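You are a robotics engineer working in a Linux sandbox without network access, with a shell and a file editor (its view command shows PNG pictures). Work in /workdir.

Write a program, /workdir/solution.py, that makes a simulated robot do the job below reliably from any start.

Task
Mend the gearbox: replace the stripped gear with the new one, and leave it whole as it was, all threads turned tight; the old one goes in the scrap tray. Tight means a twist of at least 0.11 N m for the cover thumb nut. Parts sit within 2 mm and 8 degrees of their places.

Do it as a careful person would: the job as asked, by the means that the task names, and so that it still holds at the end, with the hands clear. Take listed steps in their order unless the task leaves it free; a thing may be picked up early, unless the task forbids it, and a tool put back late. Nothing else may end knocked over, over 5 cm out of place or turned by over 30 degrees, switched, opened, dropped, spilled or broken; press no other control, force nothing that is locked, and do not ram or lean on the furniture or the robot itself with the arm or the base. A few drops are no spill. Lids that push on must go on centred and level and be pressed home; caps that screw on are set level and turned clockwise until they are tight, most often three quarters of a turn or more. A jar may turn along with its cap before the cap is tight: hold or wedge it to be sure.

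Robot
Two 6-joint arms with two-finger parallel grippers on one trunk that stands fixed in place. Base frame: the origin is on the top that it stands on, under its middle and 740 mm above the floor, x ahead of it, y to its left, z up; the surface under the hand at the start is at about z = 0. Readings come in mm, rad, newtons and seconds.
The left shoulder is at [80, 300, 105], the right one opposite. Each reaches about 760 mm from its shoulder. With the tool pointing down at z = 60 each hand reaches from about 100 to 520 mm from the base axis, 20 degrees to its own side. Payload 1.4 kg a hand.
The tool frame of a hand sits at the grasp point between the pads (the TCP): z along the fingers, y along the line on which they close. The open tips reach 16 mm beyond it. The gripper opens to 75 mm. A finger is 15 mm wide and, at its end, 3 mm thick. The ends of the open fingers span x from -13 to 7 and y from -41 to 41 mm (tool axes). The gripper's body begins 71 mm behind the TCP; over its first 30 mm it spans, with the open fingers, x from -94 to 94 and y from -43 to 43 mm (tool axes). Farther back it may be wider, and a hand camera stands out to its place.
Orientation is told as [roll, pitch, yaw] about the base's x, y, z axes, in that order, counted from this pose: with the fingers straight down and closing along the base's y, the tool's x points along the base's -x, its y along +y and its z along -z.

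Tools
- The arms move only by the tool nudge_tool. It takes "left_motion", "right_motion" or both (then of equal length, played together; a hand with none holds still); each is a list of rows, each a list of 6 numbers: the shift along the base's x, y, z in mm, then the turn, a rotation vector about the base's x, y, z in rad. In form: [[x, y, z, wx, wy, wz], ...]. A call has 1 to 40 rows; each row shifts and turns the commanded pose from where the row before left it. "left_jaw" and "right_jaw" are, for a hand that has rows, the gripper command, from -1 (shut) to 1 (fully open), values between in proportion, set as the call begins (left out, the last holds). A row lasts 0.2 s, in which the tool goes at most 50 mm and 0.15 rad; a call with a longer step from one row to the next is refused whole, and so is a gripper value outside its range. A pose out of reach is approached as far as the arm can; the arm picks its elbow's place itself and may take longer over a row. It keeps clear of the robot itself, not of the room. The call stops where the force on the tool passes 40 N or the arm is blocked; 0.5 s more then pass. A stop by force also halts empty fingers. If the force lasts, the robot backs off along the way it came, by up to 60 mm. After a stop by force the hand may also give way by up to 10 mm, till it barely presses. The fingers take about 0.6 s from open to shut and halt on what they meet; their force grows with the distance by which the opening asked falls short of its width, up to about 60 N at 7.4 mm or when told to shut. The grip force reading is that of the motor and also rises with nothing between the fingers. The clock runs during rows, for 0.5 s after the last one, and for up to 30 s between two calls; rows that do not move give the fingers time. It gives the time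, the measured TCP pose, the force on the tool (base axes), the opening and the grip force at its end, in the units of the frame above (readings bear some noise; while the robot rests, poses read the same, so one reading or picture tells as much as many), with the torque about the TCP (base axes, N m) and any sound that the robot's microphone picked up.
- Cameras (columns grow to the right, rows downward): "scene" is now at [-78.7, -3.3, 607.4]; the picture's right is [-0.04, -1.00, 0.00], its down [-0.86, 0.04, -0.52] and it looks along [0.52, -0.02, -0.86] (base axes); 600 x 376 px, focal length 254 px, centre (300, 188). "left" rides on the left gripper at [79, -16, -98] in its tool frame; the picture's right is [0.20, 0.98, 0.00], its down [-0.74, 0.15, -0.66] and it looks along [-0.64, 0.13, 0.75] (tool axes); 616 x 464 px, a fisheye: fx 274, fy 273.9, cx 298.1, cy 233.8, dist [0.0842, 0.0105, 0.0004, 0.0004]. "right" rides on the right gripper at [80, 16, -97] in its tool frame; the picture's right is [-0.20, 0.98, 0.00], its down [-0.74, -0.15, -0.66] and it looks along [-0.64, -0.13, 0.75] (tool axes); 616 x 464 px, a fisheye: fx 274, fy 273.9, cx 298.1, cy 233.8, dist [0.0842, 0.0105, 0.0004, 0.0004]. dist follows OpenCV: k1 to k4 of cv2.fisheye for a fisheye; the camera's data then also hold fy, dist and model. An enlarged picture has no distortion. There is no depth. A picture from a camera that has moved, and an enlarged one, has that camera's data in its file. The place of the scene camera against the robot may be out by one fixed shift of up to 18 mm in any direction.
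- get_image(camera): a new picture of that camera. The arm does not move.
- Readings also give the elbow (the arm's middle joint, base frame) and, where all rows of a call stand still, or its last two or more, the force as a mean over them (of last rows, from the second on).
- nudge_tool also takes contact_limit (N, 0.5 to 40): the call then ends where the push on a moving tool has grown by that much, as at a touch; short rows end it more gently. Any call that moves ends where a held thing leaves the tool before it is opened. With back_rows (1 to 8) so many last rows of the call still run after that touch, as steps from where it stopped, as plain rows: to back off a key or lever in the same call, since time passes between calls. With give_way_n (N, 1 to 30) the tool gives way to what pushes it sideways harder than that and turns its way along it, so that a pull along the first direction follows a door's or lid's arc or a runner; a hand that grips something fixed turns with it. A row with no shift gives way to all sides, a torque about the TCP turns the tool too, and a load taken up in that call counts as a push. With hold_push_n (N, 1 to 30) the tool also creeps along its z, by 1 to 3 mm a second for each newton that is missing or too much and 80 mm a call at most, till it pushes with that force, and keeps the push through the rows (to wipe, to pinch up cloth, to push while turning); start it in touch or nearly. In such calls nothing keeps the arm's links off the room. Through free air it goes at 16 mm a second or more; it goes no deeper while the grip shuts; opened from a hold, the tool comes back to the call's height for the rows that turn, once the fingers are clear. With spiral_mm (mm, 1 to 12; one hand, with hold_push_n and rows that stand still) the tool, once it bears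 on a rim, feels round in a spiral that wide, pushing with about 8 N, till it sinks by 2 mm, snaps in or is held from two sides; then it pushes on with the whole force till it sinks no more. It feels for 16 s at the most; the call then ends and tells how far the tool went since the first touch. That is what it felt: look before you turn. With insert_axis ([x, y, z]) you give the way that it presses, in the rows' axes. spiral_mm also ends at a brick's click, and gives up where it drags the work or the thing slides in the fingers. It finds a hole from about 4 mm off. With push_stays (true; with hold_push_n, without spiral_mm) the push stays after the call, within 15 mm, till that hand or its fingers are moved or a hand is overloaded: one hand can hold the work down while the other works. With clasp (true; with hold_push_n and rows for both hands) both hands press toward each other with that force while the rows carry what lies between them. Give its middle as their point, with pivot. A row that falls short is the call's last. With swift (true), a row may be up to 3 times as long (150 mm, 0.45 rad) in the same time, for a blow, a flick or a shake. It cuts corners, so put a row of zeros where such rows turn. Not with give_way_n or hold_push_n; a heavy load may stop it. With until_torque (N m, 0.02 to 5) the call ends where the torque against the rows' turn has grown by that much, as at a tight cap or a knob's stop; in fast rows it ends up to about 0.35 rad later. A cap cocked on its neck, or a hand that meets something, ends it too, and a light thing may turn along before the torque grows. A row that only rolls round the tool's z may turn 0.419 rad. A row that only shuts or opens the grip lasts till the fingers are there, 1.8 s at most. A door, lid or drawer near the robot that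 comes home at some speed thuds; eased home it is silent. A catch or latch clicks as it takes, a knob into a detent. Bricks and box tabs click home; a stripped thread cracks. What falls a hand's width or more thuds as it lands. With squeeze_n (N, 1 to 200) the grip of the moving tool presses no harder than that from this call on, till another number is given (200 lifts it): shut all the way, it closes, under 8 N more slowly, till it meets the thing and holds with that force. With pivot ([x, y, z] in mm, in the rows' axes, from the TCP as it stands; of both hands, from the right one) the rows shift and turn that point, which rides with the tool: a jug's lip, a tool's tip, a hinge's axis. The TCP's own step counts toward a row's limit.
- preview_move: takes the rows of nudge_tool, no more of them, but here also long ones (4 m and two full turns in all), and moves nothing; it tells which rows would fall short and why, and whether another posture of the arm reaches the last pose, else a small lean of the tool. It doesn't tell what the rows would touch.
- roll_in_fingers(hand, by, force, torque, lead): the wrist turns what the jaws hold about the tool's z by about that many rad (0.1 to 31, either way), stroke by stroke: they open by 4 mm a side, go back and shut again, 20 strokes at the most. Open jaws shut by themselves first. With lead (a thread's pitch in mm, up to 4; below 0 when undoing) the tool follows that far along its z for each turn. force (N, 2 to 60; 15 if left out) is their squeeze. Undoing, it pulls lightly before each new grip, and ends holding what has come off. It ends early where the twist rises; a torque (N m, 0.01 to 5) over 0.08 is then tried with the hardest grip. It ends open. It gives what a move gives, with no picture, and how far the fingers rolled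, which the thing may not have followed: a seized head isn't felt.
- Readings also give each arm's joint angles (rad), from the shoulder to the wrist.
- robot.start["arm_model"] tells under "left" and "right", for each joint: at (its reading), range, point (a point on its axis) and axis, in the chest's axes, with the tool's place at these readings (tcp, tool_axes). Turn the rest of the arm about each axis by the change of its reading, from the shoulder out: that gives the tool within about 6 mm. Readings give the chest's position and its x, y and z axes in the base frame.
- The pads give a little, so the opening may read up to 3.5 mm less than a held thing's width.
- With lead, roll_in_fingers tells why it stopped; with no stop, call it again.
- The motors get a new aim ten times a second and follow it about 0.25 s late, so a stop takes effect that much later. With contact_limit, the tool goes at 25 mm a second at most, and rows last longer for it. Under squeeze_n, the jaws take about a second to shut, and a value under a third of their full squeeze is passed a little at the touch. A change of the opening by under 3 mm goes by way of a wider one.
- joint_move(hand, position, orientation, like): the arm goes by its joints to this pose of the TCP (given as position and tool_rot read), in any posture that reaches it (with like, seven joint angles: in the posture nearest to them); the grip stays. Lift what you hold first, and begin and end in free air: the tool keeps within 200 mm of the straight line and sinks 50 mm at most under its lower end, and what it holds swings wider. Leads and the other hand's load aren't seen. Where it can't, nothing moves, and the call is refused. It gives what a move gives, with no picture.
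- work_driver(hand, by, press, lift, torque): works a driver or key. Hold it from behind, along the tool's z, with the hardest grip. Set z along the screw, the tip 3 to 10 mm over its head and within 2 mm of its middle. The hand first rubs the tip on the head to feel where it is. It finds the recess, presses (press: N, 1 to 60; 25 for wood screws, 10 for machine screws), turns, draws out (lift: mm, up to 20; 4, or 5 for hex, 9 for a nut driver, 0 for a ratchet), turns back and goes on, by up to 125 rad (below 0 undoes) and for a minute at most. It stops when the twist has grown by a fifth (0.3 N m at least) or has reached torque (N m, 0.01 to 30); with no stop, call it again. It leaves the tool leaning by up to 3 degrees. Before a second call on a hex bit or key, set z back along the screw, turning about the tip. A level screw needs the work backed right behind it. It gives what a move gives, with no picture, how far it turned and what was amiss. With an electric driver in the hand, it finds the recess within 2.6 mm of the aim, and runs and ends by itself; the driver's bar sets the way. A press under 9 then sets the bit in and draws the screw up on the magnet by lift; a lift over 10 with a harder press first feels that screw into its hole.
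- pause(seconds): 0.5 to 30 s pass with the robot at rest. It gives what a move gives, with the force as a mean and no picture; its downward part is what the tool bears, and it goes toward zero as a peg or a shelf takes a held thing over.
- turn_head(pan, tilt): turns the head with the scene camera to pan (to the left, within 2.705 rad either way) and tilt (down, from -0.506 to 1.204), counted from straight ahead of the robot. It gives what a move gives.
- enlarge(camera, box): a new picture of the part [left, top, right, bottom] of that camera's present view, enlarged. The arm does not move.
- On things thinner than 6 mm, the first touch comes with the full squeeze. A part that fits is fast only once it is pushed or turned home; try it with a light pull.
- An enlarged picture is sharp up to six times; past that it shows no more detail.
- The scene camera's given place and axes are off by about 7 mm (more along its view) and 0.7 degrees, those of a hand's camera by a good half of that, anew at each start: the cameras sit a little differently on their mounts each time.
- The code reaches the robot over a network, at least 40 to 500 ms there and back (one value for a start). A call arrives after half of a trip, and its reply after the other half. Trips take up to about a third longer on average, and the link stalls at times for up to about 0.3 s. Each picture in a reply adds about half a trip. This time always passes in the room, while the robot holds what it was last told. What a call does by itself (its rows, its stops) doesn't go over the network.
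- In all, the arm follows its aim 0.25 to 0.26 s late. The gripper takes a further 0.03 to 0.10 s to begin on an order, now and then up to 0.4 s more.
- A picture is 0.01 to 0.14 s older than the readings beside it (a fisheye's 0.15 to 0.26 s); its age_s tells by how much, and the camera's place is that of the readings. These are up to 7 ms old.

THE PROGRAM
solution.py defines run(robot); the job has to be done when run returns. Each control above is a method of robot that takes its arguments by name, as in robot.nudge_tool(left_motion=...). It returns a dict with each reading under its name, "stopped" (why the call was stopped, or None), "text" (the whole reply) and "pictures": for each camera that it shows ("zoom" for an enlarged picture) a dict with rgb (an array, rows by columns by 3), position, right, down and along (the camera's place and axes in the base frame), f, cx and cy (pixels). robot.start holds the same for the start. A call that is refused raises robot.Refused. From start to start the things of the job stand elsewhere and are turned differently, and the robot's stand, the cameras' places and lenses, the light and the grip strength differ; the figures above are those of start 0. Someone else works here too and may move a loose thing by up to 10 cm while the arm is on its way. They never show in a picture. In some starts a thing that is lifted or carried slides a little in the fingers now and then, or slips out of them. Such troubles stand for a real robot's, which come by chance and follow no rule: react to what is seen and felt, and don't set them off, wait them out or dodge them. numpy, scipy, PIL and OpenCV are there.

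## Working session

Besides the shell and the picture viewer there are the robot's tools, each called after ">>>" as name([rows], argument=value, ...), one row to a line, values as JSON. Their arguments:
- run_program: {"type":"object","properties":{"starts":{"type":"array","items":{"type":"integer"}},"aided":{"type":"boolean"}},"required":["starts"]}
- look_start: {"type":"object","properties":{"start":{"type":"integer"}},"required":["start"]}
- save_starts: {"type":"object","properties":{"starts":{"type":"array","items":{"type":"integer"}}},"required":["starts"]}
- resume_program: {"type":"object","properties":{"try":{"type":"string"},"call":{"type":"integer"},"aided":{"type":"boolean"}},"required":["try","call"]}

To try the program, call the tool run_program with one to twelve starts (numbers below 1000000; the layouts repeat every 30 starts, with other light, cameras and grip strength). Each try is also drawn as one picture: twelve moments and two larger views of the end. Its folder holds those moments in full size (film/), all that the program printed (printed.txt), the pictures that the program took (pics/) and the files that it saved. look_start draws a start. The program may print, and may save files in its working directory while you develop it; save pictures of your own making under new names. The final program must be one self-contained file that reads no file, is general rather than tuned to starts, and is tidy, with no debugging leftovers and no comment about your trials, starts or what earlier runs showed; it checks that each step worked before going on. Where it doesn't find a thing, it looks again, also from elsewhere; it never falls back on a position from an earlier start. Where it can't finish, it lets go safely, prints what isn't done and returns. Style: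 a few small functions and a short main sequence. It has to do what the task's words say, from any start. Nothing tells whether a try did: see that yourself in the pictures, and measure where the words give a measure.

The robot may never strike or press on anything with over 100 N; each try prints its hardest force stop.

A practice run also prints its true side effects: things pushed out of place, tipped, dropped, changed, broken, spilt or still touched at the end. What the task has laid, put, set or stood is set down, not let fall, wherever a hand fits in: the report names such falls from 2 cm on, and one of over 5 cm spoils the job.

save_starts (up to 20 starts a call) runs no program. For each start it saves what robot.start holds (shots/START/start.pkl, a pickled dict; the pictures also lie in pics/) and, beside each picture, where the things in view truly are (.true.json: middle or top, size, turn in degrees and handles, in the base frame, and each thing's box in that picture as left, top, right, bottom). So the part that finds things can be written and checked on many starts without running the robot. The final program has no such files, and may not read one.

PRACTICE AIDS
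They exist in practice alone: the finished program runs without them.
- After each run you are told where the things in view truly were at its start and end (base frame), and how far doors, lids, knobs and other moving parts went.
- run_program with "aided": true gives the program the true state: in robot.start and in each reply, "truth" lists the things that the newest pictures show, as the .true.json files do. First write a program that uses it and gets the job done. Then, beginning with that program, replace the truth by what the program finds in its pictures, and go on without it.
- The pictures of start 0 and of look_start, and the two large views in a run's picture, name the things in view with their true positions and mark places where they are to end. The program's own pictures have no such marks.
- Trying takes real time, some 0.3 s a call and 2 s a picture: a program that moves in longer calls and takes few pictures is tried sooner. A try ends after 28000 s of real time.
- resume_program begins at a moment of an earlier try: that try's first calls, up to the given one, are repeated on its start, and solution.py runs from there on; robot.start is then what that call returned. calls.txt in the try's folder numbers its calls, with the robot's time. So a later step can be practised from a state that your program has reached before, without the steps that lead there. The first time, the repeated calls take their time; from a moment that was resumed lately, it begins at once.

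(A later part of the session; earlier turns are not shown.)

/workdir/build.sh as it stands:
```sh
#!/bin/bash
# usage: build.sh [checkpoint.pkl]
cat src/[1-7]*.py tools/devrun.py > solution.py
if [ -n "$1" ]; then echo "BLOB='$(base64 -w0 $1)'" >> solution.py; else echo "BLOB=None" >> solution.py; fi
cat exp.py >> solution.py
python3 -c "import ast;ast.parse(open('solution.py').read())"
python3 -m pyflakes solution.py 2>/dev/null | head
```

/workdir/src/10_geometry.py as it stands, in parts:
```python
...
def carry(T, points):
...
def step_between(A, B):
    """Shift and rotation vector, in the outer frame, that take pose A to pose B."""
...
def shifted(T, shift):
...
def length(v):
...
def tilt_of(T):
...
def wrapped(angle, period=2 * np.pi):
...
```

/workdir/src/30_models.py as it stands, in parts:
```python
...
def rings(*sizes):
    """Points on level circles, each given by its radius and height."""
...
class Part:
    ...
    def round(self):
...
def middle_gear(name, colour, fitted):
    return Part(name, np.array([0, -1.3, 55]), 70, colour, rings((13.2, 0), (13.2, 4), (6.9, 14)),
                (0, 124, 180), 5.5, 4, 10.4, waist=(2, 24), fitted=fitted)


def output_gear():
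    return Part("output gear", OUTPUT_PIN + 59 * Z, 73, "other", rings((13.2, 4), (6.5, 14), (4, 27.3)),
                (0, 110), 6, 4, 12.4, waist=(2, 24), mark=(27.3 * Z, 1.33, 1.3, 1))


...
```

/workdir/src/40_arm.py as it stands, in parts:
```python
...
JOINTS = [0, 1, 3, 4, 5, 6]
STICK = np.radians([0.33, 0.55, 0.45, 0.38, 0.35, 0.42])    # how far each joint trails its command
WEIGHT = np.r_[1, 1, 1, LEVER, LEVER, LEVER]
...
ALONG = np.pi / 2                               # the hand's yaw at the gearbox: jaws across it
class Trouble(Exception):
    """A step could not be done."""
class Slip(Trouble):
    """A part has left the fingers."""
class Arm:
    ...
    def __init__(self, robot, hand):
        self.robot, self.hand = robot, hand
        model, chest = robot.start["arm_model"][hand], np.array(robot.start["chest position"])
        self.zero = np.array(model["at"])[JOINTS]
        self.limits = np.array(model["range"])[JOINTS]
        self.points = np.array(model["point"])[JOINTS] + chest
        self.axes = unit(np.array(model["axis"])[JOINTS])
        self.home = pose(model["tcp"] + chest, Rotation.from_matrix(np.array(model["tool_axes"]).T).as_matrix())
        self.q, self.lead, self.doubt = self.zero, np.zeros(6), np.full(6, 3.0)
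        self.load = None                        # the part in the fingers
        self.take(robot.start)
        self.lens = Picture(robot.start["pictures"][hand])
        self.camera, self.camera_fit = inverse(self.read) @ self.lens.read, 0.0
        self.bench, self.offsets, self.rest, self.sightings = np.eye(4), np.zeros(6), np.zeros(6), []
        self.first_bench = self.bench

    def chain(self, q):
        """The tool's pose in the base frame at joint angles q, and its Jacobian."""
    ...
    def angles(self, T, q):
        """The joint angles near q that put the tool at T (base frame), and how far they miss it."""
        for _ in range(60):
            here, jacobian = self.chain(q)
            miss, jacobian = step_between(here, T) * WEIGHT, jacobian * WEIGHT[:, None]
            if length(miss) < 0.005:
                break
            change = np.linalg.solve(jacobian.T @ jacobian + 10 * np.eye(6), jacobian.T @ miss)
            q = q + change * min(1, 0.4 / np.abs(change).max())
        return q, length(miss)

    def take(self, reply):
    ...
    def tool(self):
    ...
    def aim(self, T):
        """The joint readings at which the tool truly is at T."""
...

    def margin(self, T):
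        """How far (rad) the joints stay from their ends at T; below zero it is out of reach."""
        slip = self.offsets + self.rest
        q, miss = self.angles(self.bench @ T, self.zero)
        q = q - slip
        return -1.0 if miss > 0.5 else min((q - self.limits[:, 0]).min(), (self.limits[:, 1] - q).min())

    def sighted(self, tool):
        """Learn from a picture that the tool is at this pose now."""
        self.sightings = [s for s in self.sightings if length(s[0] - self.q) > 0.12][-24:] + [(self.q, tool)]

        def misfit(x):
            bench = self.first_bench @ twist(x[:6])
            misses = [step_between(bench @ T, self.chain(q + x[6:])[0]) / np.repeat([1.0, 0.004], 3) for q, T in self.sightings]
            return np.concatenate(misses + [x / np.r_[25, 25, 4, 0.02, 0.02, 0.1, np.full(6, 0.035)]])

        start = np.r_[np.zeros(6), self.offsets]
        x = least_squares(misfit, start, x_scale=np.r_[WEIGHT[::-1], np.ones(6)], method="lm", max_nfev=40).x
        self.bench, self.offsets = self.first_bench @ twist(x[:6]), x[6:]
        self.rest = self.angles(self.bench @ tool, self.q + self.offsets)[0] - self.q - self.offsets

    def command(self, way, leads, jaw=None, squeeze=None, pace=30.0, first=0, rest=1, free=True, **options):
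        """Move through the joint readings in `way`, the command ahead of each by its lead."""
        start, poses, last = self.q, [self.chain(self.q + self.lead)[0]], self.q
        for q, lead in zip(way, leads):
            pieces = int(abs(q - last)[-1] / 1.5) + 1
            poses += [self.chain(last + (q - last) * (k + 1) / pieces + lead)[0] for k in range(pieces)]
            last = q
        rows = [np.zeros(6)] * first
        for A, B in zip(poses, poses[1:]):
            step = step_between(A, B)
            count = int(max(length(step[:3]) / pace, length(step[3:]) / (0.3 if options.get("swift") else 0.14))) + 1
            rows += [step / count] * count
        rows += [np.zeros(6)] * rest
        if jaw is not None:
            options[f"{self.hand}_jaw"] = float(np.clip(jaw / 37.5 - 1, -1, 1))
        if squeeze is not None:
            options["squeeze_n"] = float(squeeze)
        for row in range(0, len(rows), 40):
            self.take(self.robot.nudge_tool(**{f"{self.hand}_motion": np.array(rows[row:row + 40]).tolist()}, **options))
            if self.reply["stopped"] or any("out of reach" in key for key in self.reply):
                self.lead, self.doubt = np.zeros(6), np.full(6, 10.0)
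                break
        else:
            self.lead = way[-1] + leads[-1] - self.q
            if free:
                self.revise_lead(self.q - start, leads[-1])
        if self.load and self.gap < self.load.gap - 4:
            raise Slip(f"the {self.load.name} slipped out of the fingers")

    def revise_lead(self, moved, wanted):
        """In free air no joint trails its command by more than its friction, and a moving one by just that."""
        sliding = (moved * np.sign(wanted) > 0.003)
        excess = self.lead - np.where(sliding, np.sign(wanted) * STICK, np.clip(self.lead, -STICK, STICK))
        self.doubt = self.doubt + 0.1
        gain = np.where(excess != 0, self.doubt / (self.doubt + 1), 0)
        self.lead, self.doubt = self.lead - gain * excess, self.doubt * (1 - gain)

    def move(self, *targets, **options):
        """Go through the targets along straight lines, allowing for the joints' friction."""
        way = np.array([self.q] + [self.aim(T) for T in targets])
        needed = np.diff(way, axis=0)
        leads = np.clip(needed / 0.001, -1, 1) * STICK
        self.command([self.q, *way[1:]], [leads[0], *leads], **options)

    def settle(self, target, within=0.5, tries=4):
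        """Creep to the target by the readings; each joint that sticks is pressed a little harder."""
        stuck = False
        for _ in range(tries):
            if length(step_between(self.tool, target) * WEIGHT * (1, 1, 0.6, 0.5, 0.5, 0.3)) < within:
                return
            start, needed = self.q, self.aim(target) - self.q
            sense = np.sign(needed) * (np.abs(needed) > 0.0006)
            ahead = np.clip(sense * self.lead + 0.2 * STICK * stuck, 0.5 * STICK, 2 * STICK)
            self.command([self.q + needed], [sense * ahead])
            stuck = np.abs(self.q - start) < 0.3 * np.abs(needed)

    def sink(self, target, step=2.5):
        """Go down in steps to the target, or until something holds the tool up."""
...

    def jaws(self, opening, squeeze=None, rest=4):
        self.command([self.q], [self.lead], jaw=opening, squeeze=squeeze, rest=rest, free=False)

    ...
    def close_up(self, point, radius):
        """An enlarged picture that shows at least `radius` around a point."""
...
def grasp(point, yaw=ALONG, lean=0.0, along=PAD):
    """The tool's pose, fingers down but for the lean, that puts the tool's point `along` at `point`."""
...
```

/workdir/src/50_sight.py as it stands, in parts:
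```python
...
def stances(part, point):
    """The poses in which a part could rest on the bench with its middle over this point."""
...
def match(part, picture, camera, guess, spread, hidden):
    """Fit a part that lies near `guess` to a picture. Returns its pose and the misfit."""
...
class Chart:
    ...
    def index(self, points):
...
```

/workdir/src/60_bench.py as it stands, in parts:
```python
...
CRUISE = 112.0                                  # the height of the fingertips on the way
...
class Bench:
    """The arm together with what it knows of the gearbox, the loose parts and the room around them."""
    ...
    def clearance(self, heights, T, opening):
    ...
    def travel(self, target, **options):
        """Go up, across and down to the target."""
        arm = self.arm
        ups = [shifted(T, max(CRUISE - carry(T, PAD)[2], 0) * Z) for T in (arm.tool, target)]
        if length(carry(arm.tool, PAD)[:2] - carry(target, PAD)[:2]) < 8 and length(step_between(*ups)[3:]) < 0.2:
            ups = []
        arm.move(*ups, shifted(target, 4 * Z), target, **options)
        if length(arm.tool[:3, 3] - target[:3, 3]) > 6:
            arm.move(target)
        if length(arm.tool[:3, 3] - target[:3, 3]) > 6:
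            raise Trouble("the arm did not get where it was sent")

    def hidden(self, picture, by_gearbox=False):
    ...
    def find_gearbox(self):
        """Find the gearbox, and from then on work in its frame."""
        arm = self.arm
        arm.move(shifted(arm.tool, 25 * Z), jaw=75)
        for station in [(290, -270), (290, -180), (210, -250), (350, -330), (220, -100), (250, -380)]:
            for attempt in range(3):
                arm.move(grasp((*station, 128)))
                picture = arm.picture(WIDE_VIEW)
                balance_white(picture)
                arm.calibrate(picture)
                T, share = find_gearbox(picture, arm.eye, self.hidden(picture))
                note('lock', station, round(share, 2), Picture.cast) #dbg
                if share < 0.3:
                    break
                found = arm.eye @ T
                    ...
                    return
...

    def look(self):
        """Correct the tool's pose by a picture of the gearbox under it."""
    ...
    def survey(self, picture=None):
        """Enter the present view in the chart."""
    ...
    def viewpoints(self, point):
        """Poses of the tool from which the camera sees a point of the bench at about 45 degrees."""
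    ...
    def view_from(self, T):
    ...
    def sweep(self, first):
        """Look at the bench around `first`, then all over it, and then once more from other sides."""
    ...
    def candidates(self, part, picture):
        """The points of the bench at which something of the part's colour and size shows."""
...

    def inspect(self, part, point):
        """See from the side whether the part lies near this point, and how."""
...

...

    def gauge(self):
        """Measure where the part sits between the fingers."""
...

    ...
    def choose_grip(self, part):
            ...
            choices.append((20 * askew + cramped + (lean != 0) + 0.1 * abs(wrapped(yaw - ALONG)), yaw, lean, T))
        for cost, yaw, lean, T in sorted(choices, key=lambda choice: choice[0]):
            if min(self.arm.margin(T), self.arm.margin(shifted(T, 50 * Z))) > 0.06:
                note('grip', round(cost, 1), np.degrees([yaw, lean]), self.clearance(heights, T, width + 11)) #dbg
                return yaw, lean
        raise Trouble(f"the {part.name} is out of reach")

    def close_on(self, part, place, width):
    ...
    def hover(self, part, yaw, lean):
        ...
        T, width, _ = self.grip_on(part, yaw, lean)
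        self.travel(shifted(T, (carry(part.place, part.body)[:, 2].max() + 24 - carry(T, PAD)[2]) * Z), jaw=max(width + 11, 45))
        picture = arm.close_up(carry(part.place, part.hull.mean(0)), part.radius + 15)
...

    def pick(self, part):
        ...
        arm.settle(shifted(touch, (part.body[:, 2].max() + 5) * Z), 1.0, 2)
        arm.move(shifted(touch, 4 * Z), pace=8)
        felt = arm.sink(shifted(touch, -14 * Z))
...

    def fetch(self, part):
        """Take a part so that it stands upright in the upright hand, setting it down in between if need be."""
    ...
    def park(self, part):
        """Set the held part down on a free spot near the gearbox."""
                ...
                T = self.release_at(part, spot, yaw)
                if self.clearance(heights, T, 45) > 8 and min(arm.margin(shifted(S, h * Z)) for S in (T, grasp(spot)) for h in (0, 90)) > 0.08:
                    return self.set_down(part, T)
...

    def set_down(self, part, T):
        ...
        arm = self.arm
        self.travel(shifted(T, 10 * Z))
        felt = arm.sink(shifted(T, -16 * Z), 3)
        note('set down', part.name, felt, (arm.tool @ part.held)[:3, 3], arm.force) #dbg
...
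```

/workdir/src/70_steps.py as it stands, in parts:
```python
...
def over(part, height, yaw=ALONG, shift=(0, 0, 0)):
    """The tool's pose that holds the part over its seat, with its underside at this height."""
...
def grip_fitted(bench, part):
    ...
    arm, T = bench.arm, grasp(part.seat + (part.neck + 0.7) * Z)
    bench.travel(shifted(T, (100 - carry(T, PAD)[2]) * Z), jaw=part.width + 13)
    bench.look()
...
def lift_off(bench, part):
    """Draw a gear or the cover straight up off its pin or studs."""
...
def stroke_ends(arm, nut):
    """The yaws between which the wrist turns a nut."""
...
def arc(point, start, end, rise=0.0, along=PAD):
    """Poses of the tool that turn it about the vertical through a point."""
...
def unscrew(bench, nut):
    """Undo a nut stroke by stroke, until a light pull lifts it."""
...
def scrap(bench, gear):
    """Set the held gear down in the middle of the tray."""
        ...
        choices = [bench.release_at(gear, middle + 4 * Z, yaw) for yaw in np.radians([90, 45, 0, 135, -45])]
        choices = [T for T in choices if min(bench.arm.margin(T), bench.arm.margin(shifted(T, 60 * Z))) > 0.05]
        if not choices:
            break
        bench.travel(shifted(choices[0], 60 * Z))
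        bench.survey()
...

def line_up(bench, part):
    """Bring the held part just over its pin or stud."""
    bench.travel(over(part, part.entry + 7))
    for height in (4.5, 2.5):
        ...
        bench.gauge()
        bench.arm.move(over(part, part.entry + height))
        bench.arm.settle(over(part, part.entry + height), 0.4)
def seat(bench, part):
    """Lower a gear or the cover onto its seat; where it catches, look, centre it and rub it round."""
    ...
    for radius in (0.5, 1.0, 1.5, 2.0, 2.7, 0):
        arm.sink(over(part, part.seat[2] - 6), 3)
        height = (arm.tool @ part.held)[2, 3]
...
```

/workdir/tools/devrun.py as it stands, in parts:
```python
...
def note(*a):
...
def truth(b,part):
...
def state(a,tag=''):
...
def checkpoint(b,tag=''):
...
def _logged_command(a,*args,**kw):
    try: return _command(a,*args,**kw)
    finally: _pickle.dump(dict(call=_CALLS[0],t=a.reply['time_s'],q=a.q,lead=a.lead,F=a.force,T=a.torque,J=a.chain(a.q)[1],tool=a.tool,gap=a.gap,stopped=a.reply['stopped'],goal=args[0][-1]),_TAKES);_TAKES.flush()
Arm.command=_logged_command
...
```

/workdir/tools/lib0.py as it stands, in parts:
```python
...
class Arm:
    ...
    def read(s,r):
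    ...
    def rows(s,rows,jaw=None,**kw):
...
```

View /workdir/view/a.png

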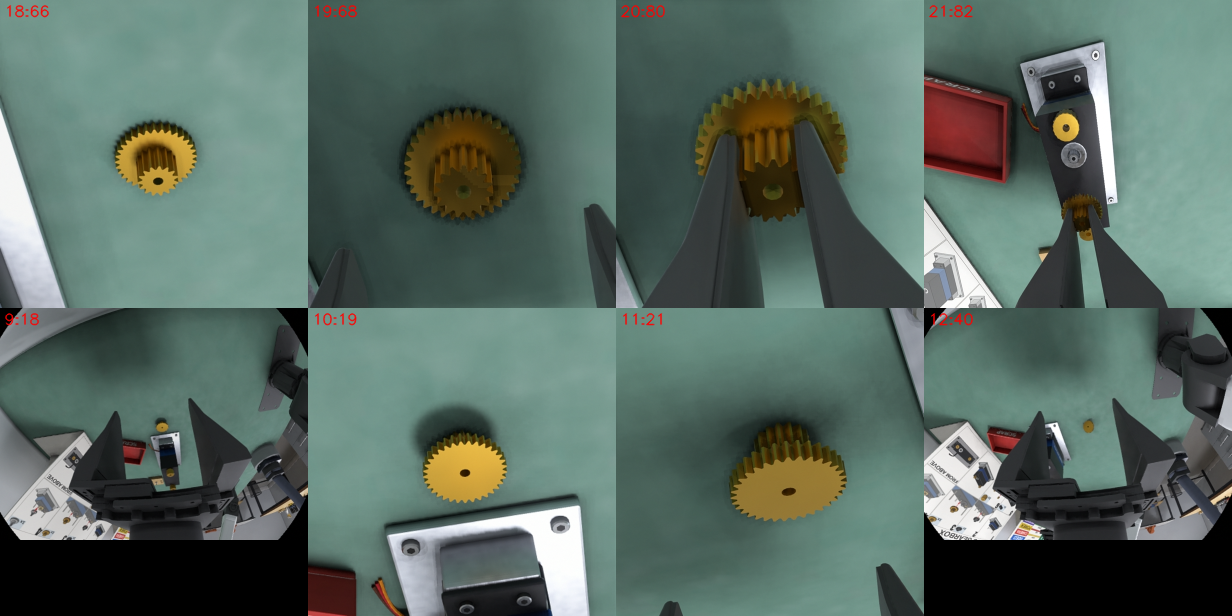

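```bash
cd /workdir; python3 - <<'E'
s=open('src/40_arm.py').read()
s=s.replace("STICK = np.radians([0.33, 0.55, 0.45, 0.38, 0.35, 0.42])    # how far each joint trails its command","STICK = np.radians([0.25, 0.5, 0.42, 0.35, 0.33, 0.38])     # about how far each joint trails its command")
s=s.replace('''        self.q, self.lead, self.doubt = self.zero, np.zeros(6), np.full(6, 3.0)
''','''        self.q, self.goal, self.lead, self.stick = self.zero, self.zero, np.zeros(6), STICK
        self.doubt = np.diag([1.0, 0.1]) * STICK[:, None, None] ** 2
''')
s=s.replace('''        for _ in range(60):
            here, jacobian = self.chain(q)
            miss, jacobian = step_between(here, T) * WEIGHT, jacobian * WEIGHT[:, None]
            if length(miss) < 0.005:
                break
''','''        before = np.inf
        for _ in range(40):
            here, jacobian = self.chain(q)
            miss, jacobian = step_between(here, T) * WEIGHT, jacobian * WEIGHT[:, None]
            if length(miss) < 0.005 or abs(before - length(miss)) < 0.02 * length(miss):
                break
            before = length(miss)
''')
i=s.index('    def margin(');j=s.index('    def sighted(')
s=s[:i]+'''    def margin(self, *poses):
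        """How far (rad) the arm stays from its joints' ends and from its own foot; below zero is out of reach."""
        slip, margins = self.offsets + self.rest, []
        for T in poses:
            way = (self.bench @ T)[:2, 3] - self.points[0, :2]
            heading = np.arctan2(way[1], way[0])
            q, miss = self.angles(self.bench @ T, np.r_[heading, self.zero[1:]])
            q = wrapped(q - slip - self.limits.mean(1)) + self.limits.mean(1)
            margins += [*(q - self.limits[:, 0]), *(self.limits[:, 1] - q), (length(way) - 120) / 300, 1 - 2 * miss]
        return min(margins)

'''+s[j:]
i=s.index('        for row in range(0, len(rows), 40):');j=s.index('    def jaws(')
s=s[:i]+'''        for row in range(0, len(rows), 40):
            self.take(self.robot.nudge_tool(**{f"{self.hand}_motion": np.array(rows[row:row + 40]).tolist()}, **options))
            if self.reply["stopped"] or any("out of reach" in key for key in self.reply):
                self.goal, self.lead = self.q, np.zeros(6)
                self.doubt[:, 0, 0] += 4 * STICK ** 2
                break
        else:
            self.goal, self.lead = way[-1], way[-1] + leads[-1] - self.q
            if free:
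                self.learn_friction(self.q - start, leads[-1])
        if self.load and self.gap < self.load.gap - 4:
            raise Slip(f"the {self.load.name} slipped out of the fingers")

    def learn_friction(self, moved, wanted):
        """In free air no joint trails its command by more than its friction, and a moving one by just that.

        A Kalman filter for each joint revises its lead and its friction by this.
        """
        self.doubt += np.diag([1.0, 0.02]) * (0.01 * STICK ** 2 + (0.012 * length(moved)) ** 2)[:, None, None]
        sliding = moved * np.sign(wanted) > 0.002
        sense = np.where(sliding, np.sign(wanted), np.sign(self.lead))
        slope = np.column_stack([np.ones(6), -sense]) * (sliding | (np.abs(self.lead) > self.stick))[:, None]
        share = np.einsum("jab,jb->ja", self.doubt, slope)
        gain = share / (np.sum(share * slope, 1) + 0.09 * STICK ** 2)[:, None]
        lead, stick = (gain * (sense * self.stick - self.lead)[:, None]).T
        self.lead, self.stick = self.lead + lead, np.clip(self.stick + stick, 0.4 * STICK, 2 * STICK)
        self.doubt -= gain[:, :, None] * share[:, None, :]

    def move(self, *targets, **options):
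        """Go through the targets along straight lines, each joint's command ahead by its friction."""
        start = np.where(np.abs(self.goal - self.q) < 0.01, self.goal, self.q)
        way, leads = np.array([start] + [self.aim(T) for T in targets]), [np.clip(self.goal + self.lead - start, -self.stick, self.stick)]
        leads[0] = np.clip(self.q + self.lead - start, -self.stick, self.stick)
        for needed in np.diff(way, axis=0):
            leads.append(np.clip(leads[-1] + self.stick * needed / 0.001, -self.stick, self.stick))
        self.command(way, [leads[1], *leads[1:]], **options)

    def settle(self, target, within=0.5, tries=4):
        """Creep to the target by the readings; each joint that sticks is pressed a little harder."""
        stuck = False
        for _ in range(tries):
            if length(step_between(self.tool, target) * WEIGHT * (1, 1, 0.6, 0.5, 0.5, 0.3)) < within:
                return
            start, needed = self.q, self.aim(target) - self.q
            sense = np.sign(needed) * (np.abs(needed) > 0.0006)
            ahead = np.clip(sense * self.lead + 0.25 * self.stick * stuck, 0.75 * self.stick, 2 * self.stick)
            self.command([self.q + needed], [sense * ahead], rest=0)
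            stuck = np.abs(self.q - start) < 0.3 * np.abs(needed)

    def sink(self, target, step=2.0):
        """Go down in steps to the target. Tells whether something held the tool up before."""
        heights = [self.tool[2, 3]]
        for above in np.arange(heights[0] - target[2, 3] - step, -step, -step):
            self.move(shifted(target, above * Z), free=False, rest=0)
            heights.append(self.tool[2, 3])
            if len(heights) > 2 and heights[-3] - heights[-1] < 0.7 * step and heights[-1] - target[2, 3] - above > step:
                return True
        return False

'''+s[j:]
s=s.replace('''        way, leads = np.array([start] + [self.aim(T) for T in targets]), [np.clip(self.goal + self.lead - start, -self.stick, self.stick)]
        leads[0] = np.clip(self.q + self.lead - start, -self.stick, self.stick)
''','''        way = np.array([start] + [self.aim(T) for T in targets])
        leads = [np.clip(self.q + self.lead - start, -self.stick, self.stick)]
''')
s=s.replace('''        self.command([self.q], [self.lead], jaw=opening, squeeze=squeeze, rest=rest, free=False)''','''        self.command([self.goal], [self.q + self.lead - self.goal], jaw=opening, squeeze=squeeze, rest=rest, free=False)''')
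open('src/40_arm.py','w').write(s)

s=open('src/30_models.py').read()
s=s.replace("rings((13.2, 0), (13.2, 4), (6.9, 14))","rings((13.45, 0), (13.45, 4), (7.05, 14))").replace("rings((13.2, 4), (6.5, 14)","rings((13.45, 4), (6.5, 14)")
open('src/30_models.py','w').write(s)

s=open('src/60_bench.py').read()
s=s.replace('''        """Go up, across and down to the target."""''','''        """Go up, across and down to the target. Tells whether the tool got there."""''')
s=s.replace('''        if length(arm.tool[:3, 3] - target[:3, 3]) > 6:
            arm.move(target)
        if length(arm.tool[:3, 3] - target[:3, 3]) > 6:
            raise Trouble("the arm did not get where it was sent")
''','''        arm.settle(target, 4, 2)
        return length(arm.tool[:3, 3] - target[:3, 3]) < 8

    def reach(self, target, **options):
        if not self.travel(target, **options):
            raise Trouble("the arm did not get where it was sent")
''')
s=s.replace('''        arm.move(shifted(arm.tool, 25 * Z), jaw=75)
''','''        arm.robot.nudge_tool(left_motion=[[-30, 15, 12, 0, 0, 0]] * 4)
        arm.move(shifted(arm.tool, 25 * Z), jaw=75)
''')
i=s.index('    def inspect(');j=s.index('    def gauge(')
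s=s[:i]+'''    def identify(self, part, point):
        """Fit the part, in every way that it can lie, to a close-up of a point. Returns its pose and the misfit."""
        picture = self.arm.close_up(point, part.radius + 20)
        eye, hidden = self.arm.eye, self.hidden(picture, True)
        fits = [match(part, picture, eye, guess, (6, 6, 4, 0.05, 0.05, 0.3), hidden) for guess in stances(part, point)]
        place, misfit = min(fits, key=lambda fit: fit[1]) #dbg
        note('identify', part.name, place[:3, 3], np.degrees(tilt_of(place)).round(), round(misfit, 2), np.sort([f[1] for f in fits])[1:4], truth(self, part)) #dbg
        return min(fits, key=lambda fit: fit[1])

    def inspect(self, part, point):
        """See from the side whether the part lies near this point, and how."""
        for T in islice(self.viewpoints(point), 2):
            wide = self.view_from(T)
            for found in [p for p in self.candidates(part, wide) if length(p - point) < 30]:
                place, misfit = self.identify(part, found)
                if misfit < 0.5:
                    part.place = place
                    self.survey(wide)
                    return True
        return False

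    def find(self, part, near=None):
        """Search the bench for a part, first near where it was."""
        part.place, tried = None, []
        if near is not None and self.inspect(part, near):
            return
        for picture in self.sweep(near):
            points = [p for p in self.candidates(part, picture) if all(length(p - other) > 15 for other in tried)]
            for misfit, point in sorted([(self.identify(part, p)[1], p) for p in points], key=lambda fit: fit[0]):
                if misfit < 0.7:
                    tried.append(point)
                    if self.inspect(part, point):
                        return
        raise Trouble(f"the {part.name} was not found")

'''+s[j:]
s=s.replace('''        for cost, yaw, lean, T in sorted(choices, key=lambda choice: choice[0]):
            if min(self.arm.margin(T), self.arm.margin(shifted(T, 50 * Z))) > 0.06:
                note('grip', round(cost, 1), np.degrees([yaw, lean]), self.clearance(heights, T, width + 11)) #dbg
                return yaw, lean
        raise Trouble(f"the {part.name} is out of reach")
''','''        best, least = None, np.inf
        for cost, yaw, lean, T in sorted(choices, key=lambda choice: choice[0]):
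            margin = self.arm.margin(T, shifted(T, 40 * Z)) if cost < least else 0
            if margin > 0.05 and cost + 15 * max(0.3 - margin, 0) < least:
                best, least = (yaw, lean), cost + 15 * max(0.3 - margin, 0)
                info = margin, self.clearance(heights, T, width + 11) #dbg
        if best is None:
            raise Trouble(f"the {part.name} is out of reach")
        note('grip', round(least, 1), np.degrees(best), np.array(info)) #dbg
        return best
''')
s=s.replace("        self.travel(shifted(T, (carry(part.place","        self.reach(shifted(T, (carry(part.place")
s=s.replace("        self.travel(shifted(T, 10 * Z))\n        felt = arm.sink(shifted(T, -16 * Z), 3)","        self.reach(shifted(T, 7 * Z))\n        felt = arm.sink(shifted(T, -16 * Z), 2.5)")
s=s.replace("min(arm.margin(shifted(S, h * Z)) for S in (T, grasp(spot)) for h in (0, 90)) > 0.08","arm.margin(T, shifted(T, 60 * Z), grasp(spot + 40 * Z)) > 0.17")
s=s.replace("arm.move(shifted(touch, 4 * Z), pace=8)","arm.move(shifted(touch, 3 * Z), pace=8)")
open('src/60_bench.py','w').write(s)

s=open('src/70_steps.py').read()
s=s.replace("bench.travel(","bench.reach(")
s=s.replace("min(bench.arm.margin(T), bench.arm.margin(shifted(T, 60 * Z))) > 0.05","bench.arm.margin(T, shifted(T, 50 * Z)) > 0.05").replace("shifted(choices[0], 60 * Z)","shifted(choices[0], 50 * Z)")
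s=s.replace('''def line_up(bench, part):''','''def line_up(bench, part, yaw=ALONG):''').replace("over(part, part.entry + 7)","over(part, part.entry + 7, yaw)").replace("over(part, part.entry + height)","over(part, part.entry + height, yaw)")
s=s.replace("arm.sink(over(part, part.seat[2] - 6), 3)","arm.sink(over(part, part.seat[2] - 8), 2.5)")
open('src/70_steps.py','w').write(s)

s=open('tools/devrun.py').read()
s=s.replace("goal=args[0][-1])","goal=args[0][-1],wanted=args[1][-1],stick=a.stick,free=kw.get('free',True))")
open('tools/devrun.py','w').write(s)
E
cat > exp.py <<'E'
def screw_test(b,nut):
    a=b.arm;start,end=stroke_ends(a,nut)
    line_up(b,nut,end);checkpoint(b,'nut over stud')
    for attempt in range(4):
        a.sink(over(nut,76,end));state(a,'sunk');b.look();b.gauge()
        h=(a.tool@nut.held)[2,3]
        a.move(*arc(nut.seat*(1,1,0)+(h-3)*Z,end,start,0,nut.held[:3,3]),free=False);state(a,'turned');note((a.tool@nut.held)[:3,3])
        before=a.tool;a.move(shifted(before,7*Z),free=False);state(a,'pulled')
        if a.tool[2,3]-before[2,3]<3.5: break
        line_up(b,nut,end)
    else: raise Trouble('no thread')
    a.load=None;point=nut.seat+8*Z
    for stroke in range(16):
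        a.move(grasp(point,start),*arc(point,start,end),jaw=27,first=2,swift=True)
        if stroke%3==0: b.look()
        a.settle(grasp(point,end),1.0,2)
        if stroke==7: checkpoint(b,'nut nearly down')
        a.move(*arc(point,end,start,-.4),jaw=0,squeeze=20,first=5,free=False,until_torque=.15);state(a,f'stroke {stroke}')
        if a.reply['stopped']: note(a.reply['text'][:300]);break
        point[2]=max(point[2]-.3,86.5)
    a.move(a.tool,jaw=27,rest=3);a.move(shifted(a.tool,25*Z));nut.fitted=True
@guarded
def run(robot):
    note('real',_time.strftime('%H:%M:%S'))
    b=Bench(robot);a=b.arm;b.find_gearbox();b.survey()
    for yaw in (0.3,ALONG):
        b.travel(grasp((0,0,CRUISE),yaw));b.look();b.survey()
    for nut in b.nuts: unscrew(b,nut);b.park(nut);checkpoint(b,'nut parked')
    for p in (b.cover,b.output): lift_off(b,p);b.park(p);checkpoint(b,p.name+' parked')
    lift_off(b,b.old);scrap(b,b.old);checkpoint(b,'scrapped')
    for p in (b.new,b.output,b.cover):
        b.fetch(p);checkpoint(b,p.name+' held');seat(b,p);b.look();checkpoint(b,p.name+' seated')
    for nut in b.nuts: b.fetch(nut);screw_test(b,nut)
E
./build.sh
```

```text
(no output)
```

>>> run_program(starts=[0,21,27], aided=true)

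```text
start 0: the program ran to its end; ended at 568 s after 248 calls; force stops 0; side effects: none; picture: runs/018_start0/film.png
truly, at the start (base frame, mm): new gear middle [318.0, 23.0, 7.0], turned -5.0 degrees; steel output gear middle [337.0, -128.0, 73.0], turned -90.0 degrees; gear cover middle [337.0, -108.0, 64.0], turned -90.0 degrees; cover thumb nut middle [337.0, -66.0, 87.0], turned -90.0 degrees; cover thumb nut middle [337.0, -150.0, 87.0], turned -90.0 degrees; scrap tray top [404.0, -248.0, 4.0], turned -12.0 degrees; yellow signal plug middle [415.0, 289.0, 5.0], turned -90.0 degrees; white signal plug middle [415.0, 335.0, 5.0], turned -90.0 degrees; yellow signal plug middle [415.0, 245.0, 5.0], turned -90.0 degrees; scrap tray middle [404.0, -248.0, 11.0], turned -12.0 degrees; white signal plug middle [415.0, 379.0, 5.0], turned -90.0 degrees; yellow signal lead middle [314.0, 267.0, 2.0]; white signal lead middle [314.0, 357.0, 2.0]; red signal plug middle [415.0, 425.0, 5.0], turned -90.0 degrees; servo leaflet middle [610.0, -220.0, 133.0], turned -91.0 degrees; spare gear block middle [397.0, 52.0, 12.0], turned -90.0 degrees
truly, at the end (base frame, mm): black first gear middle [337.0, -91.0, 57.0], turned -90.0 degrees; new gear middle [337.0, -109.0, 62.0], turned -66.0 degrees; steel output gear middle [413.0, -151.0, 9.0], turned -161.0 degrees; gear cover middle [233.0, -204.0, 17.0], turned -90.0 degrees; cover thumb nut middle [266.0, -77.0, 7.0], turned -116.0 degrees; cover thumb nut middle [264.0, -127.0, 7.0], turned -99.0 degrees; stripped gear middle [406.0, -250.0, 11.0], turned -90.0 degrees; scrap tray top [404.0, -248.0, 4.0], turned -12.0 degrees; white signal lead middle [314.0, 357.0, 2.0]; scrap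 tray middle [404.0, -248.0, 11.0], turned -12.0 degrees; yellow signal lead middle [314.0, 267.0, 2.0]; white signal plug middle [415.0, 335.0, 5.0], turned -90.0 degrees; white signal plug middle [415.0, 379.0, 5.0], turned -90.0 degrees; yellow signal plug middle [415.0, 289.0, 5.0], turned -90.0 degrees; spare gear block middle [397.0, 52.0, 12.0], turned -90.0 degrees; red signal plug middle [415.0, 425.0, 5.0], turned -90.0 degrees

start 21: the program ran to its end; ended at 532 s after 286 calls; force stops 0; side effects: winch output is still touched; picture: runs/018_start21/film.png
truly, at the start (base frame, mm): new gear middle [251.0, -220.0, 7.0], turned 30.0 degrees; steel output gear middle [337.0, -228.0, 73.0], turned -90.0 degrees; gear cover middle [337.0, -208.0, 64.0], turned -90.0 degrees; cover thumb nut middle [337.0, -166.0, 87.0], turned -90.0 degrees; cover thumb nut middle [337.0, -250.0, 87.0], turned -90.0 degrees; scrap tray top [280.0, -356.0, 4.0], turned -39.0 degrees; white signal plug middle [415.0, 279.0, 5.0], turned -90.0 degrees; red signal plug middle [415.0, 325.0, 5.0], turned -90.0 degrees; white signal plug middle [415.0, 235.0, 5.0], turned -90.0 degrees; white signal lead middle [314.0, 257.0, 2.0]; yellow signal plug middle [415.0, 189.0, 5.0], turned -90.0 degrees; scrap tray middle [280.0, -356.0, 11.0], turned -39.0 degrees; yellow signal plug middle [415.0, 145.0, 5.0], turned -90.0 degrees; yellow signal lead middle [314.0, 167.0, 2.0]; servo leaflet middle [590.0, -117.0, 133.0], turned -95.0 degrees; wiring chart middle [646.0, 392.0, 133.0], turned -90.0 degrees
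truly, at the end (base frame, mm): black first gear middle [337.0, -191.0, 57.0], turned -90.0 degrees; new gear middle [337.0, -209.0, 62.0], turned 30.0 degrees; steel output gear middle [340.0, -227.0, 88.0], turned -89.0 degrees; gear cover middle [281.0, -63.0, 17.0], turned -90.0 degrees; cover thumb nut middle [238.0, -274.0, 7.0], turned -97.0 degrees; cover thumb nut middle [262.0, -169.0, 7.0], turned -77.0 degrees; stripped gear middle [281.0, -354.0, 11.0], turned -74.0 degrees; scrap tray top [280.0, -356.0, 4.0], turned -39.0 degrees; scrap tray middle [280.0, -356.0, 11.0], turned -39.0 degrees; white signal lead middle [314.0, 257.0, 2.0]; spare gear block middle [397.0, -48.0, 12.0], turned -90.0 degrees; red signal plug middle [415.0, 325.0, 5.0], turned -90.0 degrees; white signal plug middle [415.0, 279.0, 5.0], turned -90.0 degrees; white signal plug middle [415.0, 235.0, 5.0], turned -90.0 degrees; yellow signal lead middle [314.0, 167.0, 2.0]; servo leaflet middle [590.0, -117.0, 133.0], turned -95.0 degrees

start 27: the program ran to its end; ended at 630 s after 302 calls; force stops 0; side effects: winch output is still touched; picture: runs/018_start27/film.png
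truly, at the start (base frame, mm): new gear middle [427.0, 121.0, 7.0], turned -153.0 degrees; steel output gear middle [337.0, -128.0, 73.0], turned -90.0 degrees; gear cover middle [337.0, -108.0, 64.0], turned -90.0 degrees; cover thumb nut middle [337.0, -66.0, 87.0], turned -90.0 degrees; cover thumb nut middle [337.0, -150.0, 87.0], turned -90.0 degrees; scrap tray top [194.0, -207.0, 4.0], turned 127.0 degrees; yellow signal plug middle [415.0, 289.0, 5.0], turned -90.0 degrees; white signal plug middle [415.0, 335.0, 5.0], turned -90.0 degrees; yellow signal plug middle [415.0, 245.0, 5.0], turned -90.0 degrees; white signal plug middle [415.0, 379.0, 5.0], turned -90.0 degrees; yellow signal lead middle [314.0, 267.0, 2.0]; white signal lead middle [314.0, 357.0, 2.0]; red signal plug middle [415.0, 425.0, 5.0], turned -90.0 degrees; scrap tray middle [194.0, -207.0, 11.0], turned 127.0 degrees; spare gear block middle [397.0, 52.0, 12.0], turned -90.0 degrees; servo leaflet middle [606.0, -56.0, 133.0], turned -93.0 degrees
truly, at the end (base frame, mm): black first gear middle [337.0, -91.0, 57.0], turned -90.0 degrees; new gear middle [337.0, -109.0, 62.0], turned -124.0 degrees; steel output gear middle [339.0, -124.0, 88.0], turned -95.0 degrees; gear cover middle [322.0, -260.0, 17.0], turned -90.0 degrees; cover thumb nut middle [267.0, -75.0, 7.0], turned -117.0 degrees; cover thumb nut middle [266.0, -125.0, 7.0], turned -112.0 degrees; stripped gear middle [194.0, -206.0, 11.0], turned -89.0 degrees; scrap tray top [194.0, -207.0, 4.0], turned 127.0 degrees; white signal lead middle [314.0, 357.0, 2.0]; yellow signal lead middle [314.0, 267.0, 2.0]; scrap tray middle [194.0, -207.0, 11.0], turned 127.0 degrees; spare gear block middle [397.0, 52.0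, 12.0], turned -90.0 degrees; white signal plug middle [415.0, 379.0, 5.0], turned -90.0 degrees; white signal plug middle [415.0, 335.0, 5.0], turned -90.0 degrees; red signal plug middle [415.0, 425.0, 5.0], turned -90.0 degrees; yellow signal plug middle [415.0, 289.0, 5.0], turned -90.0 degrees
```

```bash
cd /workdir; grep -v "calib\|lock" runs/018_start0/notes.txt | cut -c1-190 | awk '!/turned|look/ || NR<22' | head -90
```

```text
[0] real 17:49:08
[11] look 0.85 [ 0.81 -1.76 -0.73  0.04  0.37 -0.19]
[14] look 0.8 [-1.17 -1.14  0.02 -0.32 -0.29 -0.08]
[17] look 0.66 [-0.2   0.83  0.66 -0.07 -0.12  0.34]
[19] look 0.8 [ 0.72  0.64 -0.11  0.33  0.22  0.05]
[21] look 0.93 [ 0.03 -0.16 -0.    0.22 -0.17  0.02]
[23] turned t 50.0 p [ -1.13 -39.02 102.59] rpy [  0.1  -0.8 128.1] F [3.  2.7 1.1] T [ 0.07  0.03 -0.04] gap 14.2
[26] turned t 62.1 p [ -0.35 -40.01 103.8 ] rpy [  0.3  -0.7 127.8] F [4.3 3.2 2. ] T [ 0.11 -0.02 -0.06] gap 15.2
[29] turned t 74.0 p [ -0.44 -39.8  103.52] rpy [  0.1  -1.  128. ] F [4.7 1.8 0.7] T [ 0.03  0.1  -0.09] gap 14.2
[32] look 0.97 [-0.26  0.29 -0.01  0.08 -0.12 -0.01]
[33] turned t 87.0 p [ -0.18 -39.75 104.44] rpy [  0.4  -0.6 128. ] F [3.8 1.7 1.1] T [ 0.12 -0.02 -0.08] gap 15.2
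[38] turned t 101.5 p [ -0.6  -39.43 105.35] rpy [  0.2  -0.8 128. ] F [3.5 2.6 2. ] T [-0.01  0.11 -0.08] gap 14.5
[41] turned t 113.5 p [ -0.58 -39.54 104.25] rpy [  0.2  -0.9 128.1] F [ 4.2  1.9 -0.4] T [-0.02  0.14 -0.06] gap 14.5
[44] look 0.95 [ 0.13 -0.35  0.14 -0.04 -0.05 -0.02]
[46] turned t 127.9 p [ -0.62 -39.89 105.17] rpy [  0.   -0.9 128.1] F [3.5 2.9 2.1] T [-0.06  0.16 -0.08] gap 14.8
[50] turned t 140.7 p [ -1.3  -38.91 104.15] rpy [  0.   -1.  127.8] F [3.6 2.4 1.2] T [ 0.15 -0.05 -0.04] gap 14.2
[54] turned t 153.7 p [ -0.43 -40.   105.56] rpy [  0.4  -0.7 127.8] F [ 2.5  1.8 -0.3] T [ 0.1  -0.05 -0.05] gap 15.1
[57] look 0.96 [-0.01  0.    0.05 -0.04  0.13  0.04]
[60] turned t 168.9 p [ -0.99 -39.31 106.71] rpy [ -0.2  -0.8 127.9] F [4.7 2.5 1.9] T [ 0.    0.11 -0.07] gap 14.4
[65] turned t 182.7 p [ -0.6  -40.11 107.03] rpy [  0.2  -0.8 127.5] F [4.  1.9 3.2] T [ 0.01  0.11 -0.07] gap 14.8
[73] set down thumb nut True [-72.28 -17.34  -0.8 ] [ 0.3 -0.5  7.1]
[75] CHECKPOINT nut parked t 198.9 real 17:53:43
[134] set down thumb nut True [-71.47  32.37  -0.47] [1.4 2.  5.5]
[136] CHECKPOINT nut parked t 370.4 real 17:56:57
[146] closed 37.7 37.6
[153] set down cover True [-104.03  -96.54   -1.34] [ 1.4  1.4 11. ]
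[155] CHECKPOINT cover parked t 404.7 real 17:57:38
[162] closed 12.3 12.4
[168] set down output gear True [77.77 -8.69 -0.44] [ 0.2 -1.2  5.2]
[170] CHECKPOINT output gear parked t 434.1 real 17:58:20
[176] closed 10.5 10.4
[179] tray [  67.84 -143.52    0.  ] [  67.08 -139.54    0.  ] TRUE [  67 -140   11]t0
[184] set down stripped gear True [  66.53 -140.76    4.88] [ 3.2 -0.1  4.7]
[186] CHECKPOINT scrapped t 464.9 real 17:59:06
[189] identify new gear [-18.89 130.46  -1.63] 2.0 0.13 [0.28 0.69 0.7 ] TRUE [-19 131   7]t0
[190] identify new gear [-89.1  361.39  13.4 ] 120.0 0.45 [0.74 1.64  inf] TRUE [-19 131   7]t0
[193] identify new gear [-18.32 130.59  -2.12] 1.0 0.15 [0.43 0.82 0.83] TRUE [-19 131   7]t0
[193] grip 0.1 [150.   0.] [ 0.32 60.88]
[195] hover new gear [-18.24 130.35   0.98] by [ 0.08 -0.24  3.1  -0.5   0.21 -0.43] 0.07 TRUE [-19 131   7]t0
[202] touch True -1.43 [2.  3.  5.5]
[204] closed 10.0 10.4
[205] CHECKPOINT new gear held t 504.2 real 17:59:57
[208] gauge [ 1.66 -0.14 21.66] by [ 0.2  -0.14 -0.21 -0.01  0.05  0.  ] 0.29 at [-1.94  1.05 75.26] TRUE [-2  1 83]t1
[215] gauge [ 1.71 -0.09 21.59] by [ 0.04  0.06 -0.07 -0.02 -0.42  0.  ] 0.12 at [ 1.11 -1.67 75.47] TRUE [ 1 -2 83]t1
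[230] seat new gear [ 0.02  0.07 -1.14] [1.8 2.8 6.4]
[233] CHECKPOINT new gear seated t 541.4 real 18:01:01
[233] grip 0.0 [105.   0.] [ 0.3  32.56]
[235] hover output gear [78.73 -9.63  3.46] by [ 0.96 -0.94  3.9   3.46  0.16 -1.06] 0.23 TRUE [ 78 -10  14]t0
[244] touch True -1.15 [1.1 0.7 4.7]
[246] closed 11.7 12.4
[247] CHECKPOINT output gear held t 564.9 real 18:01:31
[248]    !! stopped in row 10 (right hand): the held thing left the tool; the commanded pose is now the measured one {'stopped in row 10 (right hand)': 'the held thing left the tool; the com
[248] ^^^^^^^^^^^
  File "solution.py", line 1193, in line_up
    bench.reach(over(part, part.entry + 7, yaw))
    ~~~~~~~~~~~^^^^^^^^^^^^^^^^^^^^^^^^^^^^^^^^^
  File "solution.py", line 806, in reach
    if not self.travel(target, **options):
           ~~~~~~~~~~~^^^^^^^^^^^^^^^^^^^
  File "solution.py", line 801, in travel
    arm.move(*ups, shifted(target, 4 * Z), target, **options)
    ~~~~~~~~^^^^^^^^^^^^^^^^^^^^^^^^^^^^^^^^^^^^^^^^^^^^^^^^^
  File "solution.py", line 592, in move
    self.command(way, [leads[1], *leads[1:]], **options)
    ~~~~~~~~~~~~^^^^^^^^^^^^^^^^^^^^^^^^^^^^^^^^^^^^^^^^
  File "solution.py", line 1280, in _logged_command
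    try: return _command(a,*args,**kw)
                ~~~~~~~~^^^^^^^^^^^^^^
  File "solution.py", line 568, in command
    raise Slip(f"the {self.load.name} slipped out of the fingers")
<run_path>.Slip: the output gear slipped out of the fingers

[248] END t 567.8 real 18:01:34
```

```bash
cd /workdir; for s in 21 27; do echo == $s; sed -n '/scrapped/,$p' runs/018_start$s/notes.txt | grep -v "look\|File\|\^\^" | cut -c1-170; done
```

```text
== 21
[182] CHECKPOINT scrapped t 396.9 real 17:57:47
[185] identify new gear [-86.63 -12.65   0.32] 4.0 0.14 [0.25 0.43 0.43] TRUE [-86 -12   7]t0
[188] identify new gear [-85.36 -11.08  -3.35] 1.0 0.16 [0.47 0.88 0.88] TRUE [-86 -12   7]t0
[188] grip 0.0 [90.  0.] [ 0.31 43.9 ]
[190] hover new gear [-85.8  -12.81   0.04] by [-0.44 -1.72  3.39 -0.91 -0.02  0.35] 0.09 TRUE [-86 -12   7]t0
[198] touch True -0.71 [ 0.1 -0.7  5.1]
[200] closed 10.7 10.4
[201] CHECKPOINT new gear held t 430.0 real 17:58:42
[204] gauge [ 2.6   0.03 26.03] by [ 0.43  0.03 -0.09  0.01 -0.22 -0.  ] 0.09 at [-2.14 -1.38 80.65] TRUE [-2 -1 87]t0
[210] gauge [ 2.57  0.02 26.06] by [-0.03 -0.    0.03 -0.   -0.6  -0.  ] 0.11 at [ 0.93 -1.79 74.4 ] TRUE [ 1 -1 81]t0
[224] seat new gear [ 0.27  0.56 -0.23] [2.7 0.7 7.1]
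[227] CHECKPOINT new gear seated t 456.0 real 17:59:33
[227] grip 0.0 [90.  0.] [ 0.34 47.79]
[229] hover output gear [ 78.99 -10.23   3.38] by [ 1.27 -2.02  3.59  3.18 -0.79  0.06] 0.25 TRUE [78 -9 14]t0
[238] touch True -0.89 [3.3 0.6 4.6]
[240] closed 12.5 12.4
[241] CHECKPOINT output gear held t 475.7 real 17:59:52
[244] gauge [ 0.96  0.43 24.3 ] by [ 0.54  0.43 -0.    0.    0.    0.  ] 0.97 at [ -2.45 -21.92  78.43] TRUE [ -2 -20  90]t0
[251] gauge [ 0.96  0.43 24.3 ] by [0. 0. 0. 0. 0. 0.] 0.97 at [  0.47 -19.48  77.31] TRUE [  1 -18  89]t0
[258] seat output gear [-0.54 -0.11 15.99] [2.9 1.6 7. ]
[260] gauge [ 0.96  0.43 24.3 ] by [0. 0. 0. 0. 0. 0.] 0.97 at [ -0.58 -20.13  75.84] TRUE [  0 -18  88]t0
[263] seat output gear [ 1.16 -0.43 17.11] [0.  0.1 3.9]
[265] gauge [ 0.96  0.43 24.3 ] by [0. 0. 0. 0. 0. 0.] 0.96 at [  1.33 -20.96  75.95] TRUE [  2 -19  88]t1
[268] seat output gear [ 1.76  0.14 16.98] [3.8 0.1 6. ]
[270] gauge [ 0.96  0.43 24.3 ] by [0. 0. 0. 0. 0. 0.] 0.97 at [  1.95 -20.57  76.27] TRUE [  2 -19  88]t1
[273] seat output gear [ 1.91 -0.6  17.09] [-0.8 -0.1  4.9]
[275] gauge [ 0.96  0.43 24.3 ] by [0. 0. 0. 0. 0. 0.] 0.97 at [  2.09 -20.46  75.94] TRUE [  3 -19  88]t1
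[278] seat output gear [ 2.42 -0.02 17.21] [4.6 2.  7.1]
[280] gauge [ 0.96  0.43 24.3 ] by [0. 0. 0. 0. 0. 0.] 0.97 at [  1.97 -19.44  75.89] TRUE [  2 -18  88]t1
[283] seat output gear [ 0.88 -0.86 16.38] [-3.6 -0.8  4.5]
[285] gauge [ 0.96  0.43 24.3 ] by [0. 0. 0. 0. 0. 0.] 0.96 at [  0.85 -20.99  76.11] TRUE [  2 -19  88]t1
[286] Traceback (most recent call last):
    try: f(Spy(robot))
    raise Trouble(f"the {part.name} does not go down")
<run_path>.Trouble: the output gear does not go down

[286] END t 532.0 real 18:01:48
== 27
[186] CHECKPOINT scrapped t 439.0 real 17:58:28
[189] identify new gear [-89.08 356.63  15.6 ] 116.0 0.46 [0.69 0.8  0.82] TRUE [ 90 229   7]t0
[190] identify new gear [ 93.04 230.08  -3.53] 3.0 0.22 [1.08 1.2  1.21] TRUE [ 90 229   7]t0
[193] identify new gear [ 92.59 232.41   0.11] 1.0 0.14 [0.84 1.04 1.08] TRUE [ 90 229   7]t0
[193] grip 2.7 [60.   23.33] [ 0.4  27.92]
[195] hover new gear [ 92.32 233.     2.76] by [-0.27  0.59  2.65  0.43  0.07  0.93] 0.15 TRUE [ 90 229   7]t0
[201] touch True 0.93 [8.9 9.6 3.6]
[203] closed 10.3 10.4
[210] set down new gear True [-80.22  79.81  -0.69] [1.7 2.7 6.7]
[212] grip 0.0 [90.  0.] [ 0.45 78.9 ]
[214] hover new gear [-80.94  77.81   1.1 ] by [-0.71 -2.    1.79 -0.46  0.04  0.1 ] 0.05 TRUE [-81  80   7]t0
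[221] touch True -0.66 [2.6 2.7 5.1]
[223] closed 10.5 10.4
[224] CHECKPOINT new gear held t 512.6 real 18:00:08
[227] gauge [ 1.35 -0.11 23.92] by [-0.37 -0.11 -0.15 -0.    0.09 -0.  ] 0.16 at [-2.    1.66 74.59] TRUE [-2  2 81]t1
[234] gauge [ 1.41 -0.07 23.8 ] by [ 0.06  0.04 -0.12 -0.   -0.01 -0.  ] 0.27 at [ 0.16 -0.62 74.6 ] TRUE [ 0  0 81]t1
[249] seat new gear [-0.98 -0.5  -0.59] [3.1 2.6 6.4]
[252] CHECKPOINT new gear seated t 547.0 real 18:01:05
[252] grip 0.0 [90.  0.] [ 0.36 65.49]
[254] hover output gear [74.95 -5.66  2.6 ] by [-3.5   1.49  2.61  3.94 -0.27 -0.71] 0.27 TRUE [75 -7 14]t0
[261] touch True 0.42 [5.5 4.3 6.9]
[263] closed 12.3 12.4
[264] CHECKPOINT output gear held t 566.9 real 18:01:26
[267] gauge [ 1.77  0.33 21.99] by [1.08 0.33 0.   0.   0.   0.  ] 0.94 at [ -0.3  -22.31  80.21] TRUE [  0 -21  92]t0
[270] gauge [ 1.77  0.33 21.99] by [0. 0. 0. 0. 0. 0.] 0.94 at [  0.13 -19.82  78.33] TRUE [  0 -18  90]t0
[274] seat output gear [-0.08  0.22 16.42] [2.4 1.6 6.2]
[276] gauge [ 1.77  0.33 21.99] by [0. 0. 0. 0. 0. 0.] 0.94 at [ -0.51 -20.05  75.71] TRUE [  0 -18  88]t0
[279] seat output gear [ 1.84 -0.09 17.13] [1.7 0.9 4.4]
[281] gauge [ 1.77  0.33 21.99] by [0. 0. 0. 0. 0. 0.] 0.94 at [  2.09 -20.13  75.87] TRUE [  2 -18  88]t1
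[284] seat output gear [ 0.67  0.08 16.68] [4.2 3.3 5.9]
[286] gauge [ 1.77  0.33 21.99] by [0. 0. 0. 0. 0. 0.] 0.94 at [  0.61 -19.72  75.71] TRUE [  1 -18  88]t0
[289] seat output gear [ 1.13  0.95 16.82] [3.  2.5 4.9]
[291] gauge [ 1.77  0.33 21.99] by [0. 0. 0. 0. 0. 0.] 0.94 at [  1.14 -19.12  75.82] TRUE [  1 -17  88]t1
[294] seat output gear [ 1.89  1.53 16.85] [-0.9 -1.   3.2]
[296] gauge [ 1.77  0.33 21.99] by [0. 0. 0. 0. 0. 0.] 0.95 at [  2.04 -18.77  75.84] TRUE [  2 -17  88]t1
[299] seat output gear [ 2.07  1.07 16.85] [2.  0.4 4.2]
[301] gauge [ 1.77  0.33 21.99] by [0. 0. 0. 0. 0. 0.] 0.94 at [  1.98 -18.8   75.88] TRUE [  2 -17  88]t1
[302] Traceback (most recent call last):
    try: f(Spy(robot))
    raise Trouble(f"the {part.name} does not go down")
<run_path>.Trouble: the output gear does not go down

[302] END t 629.7 real 18:03:32
```

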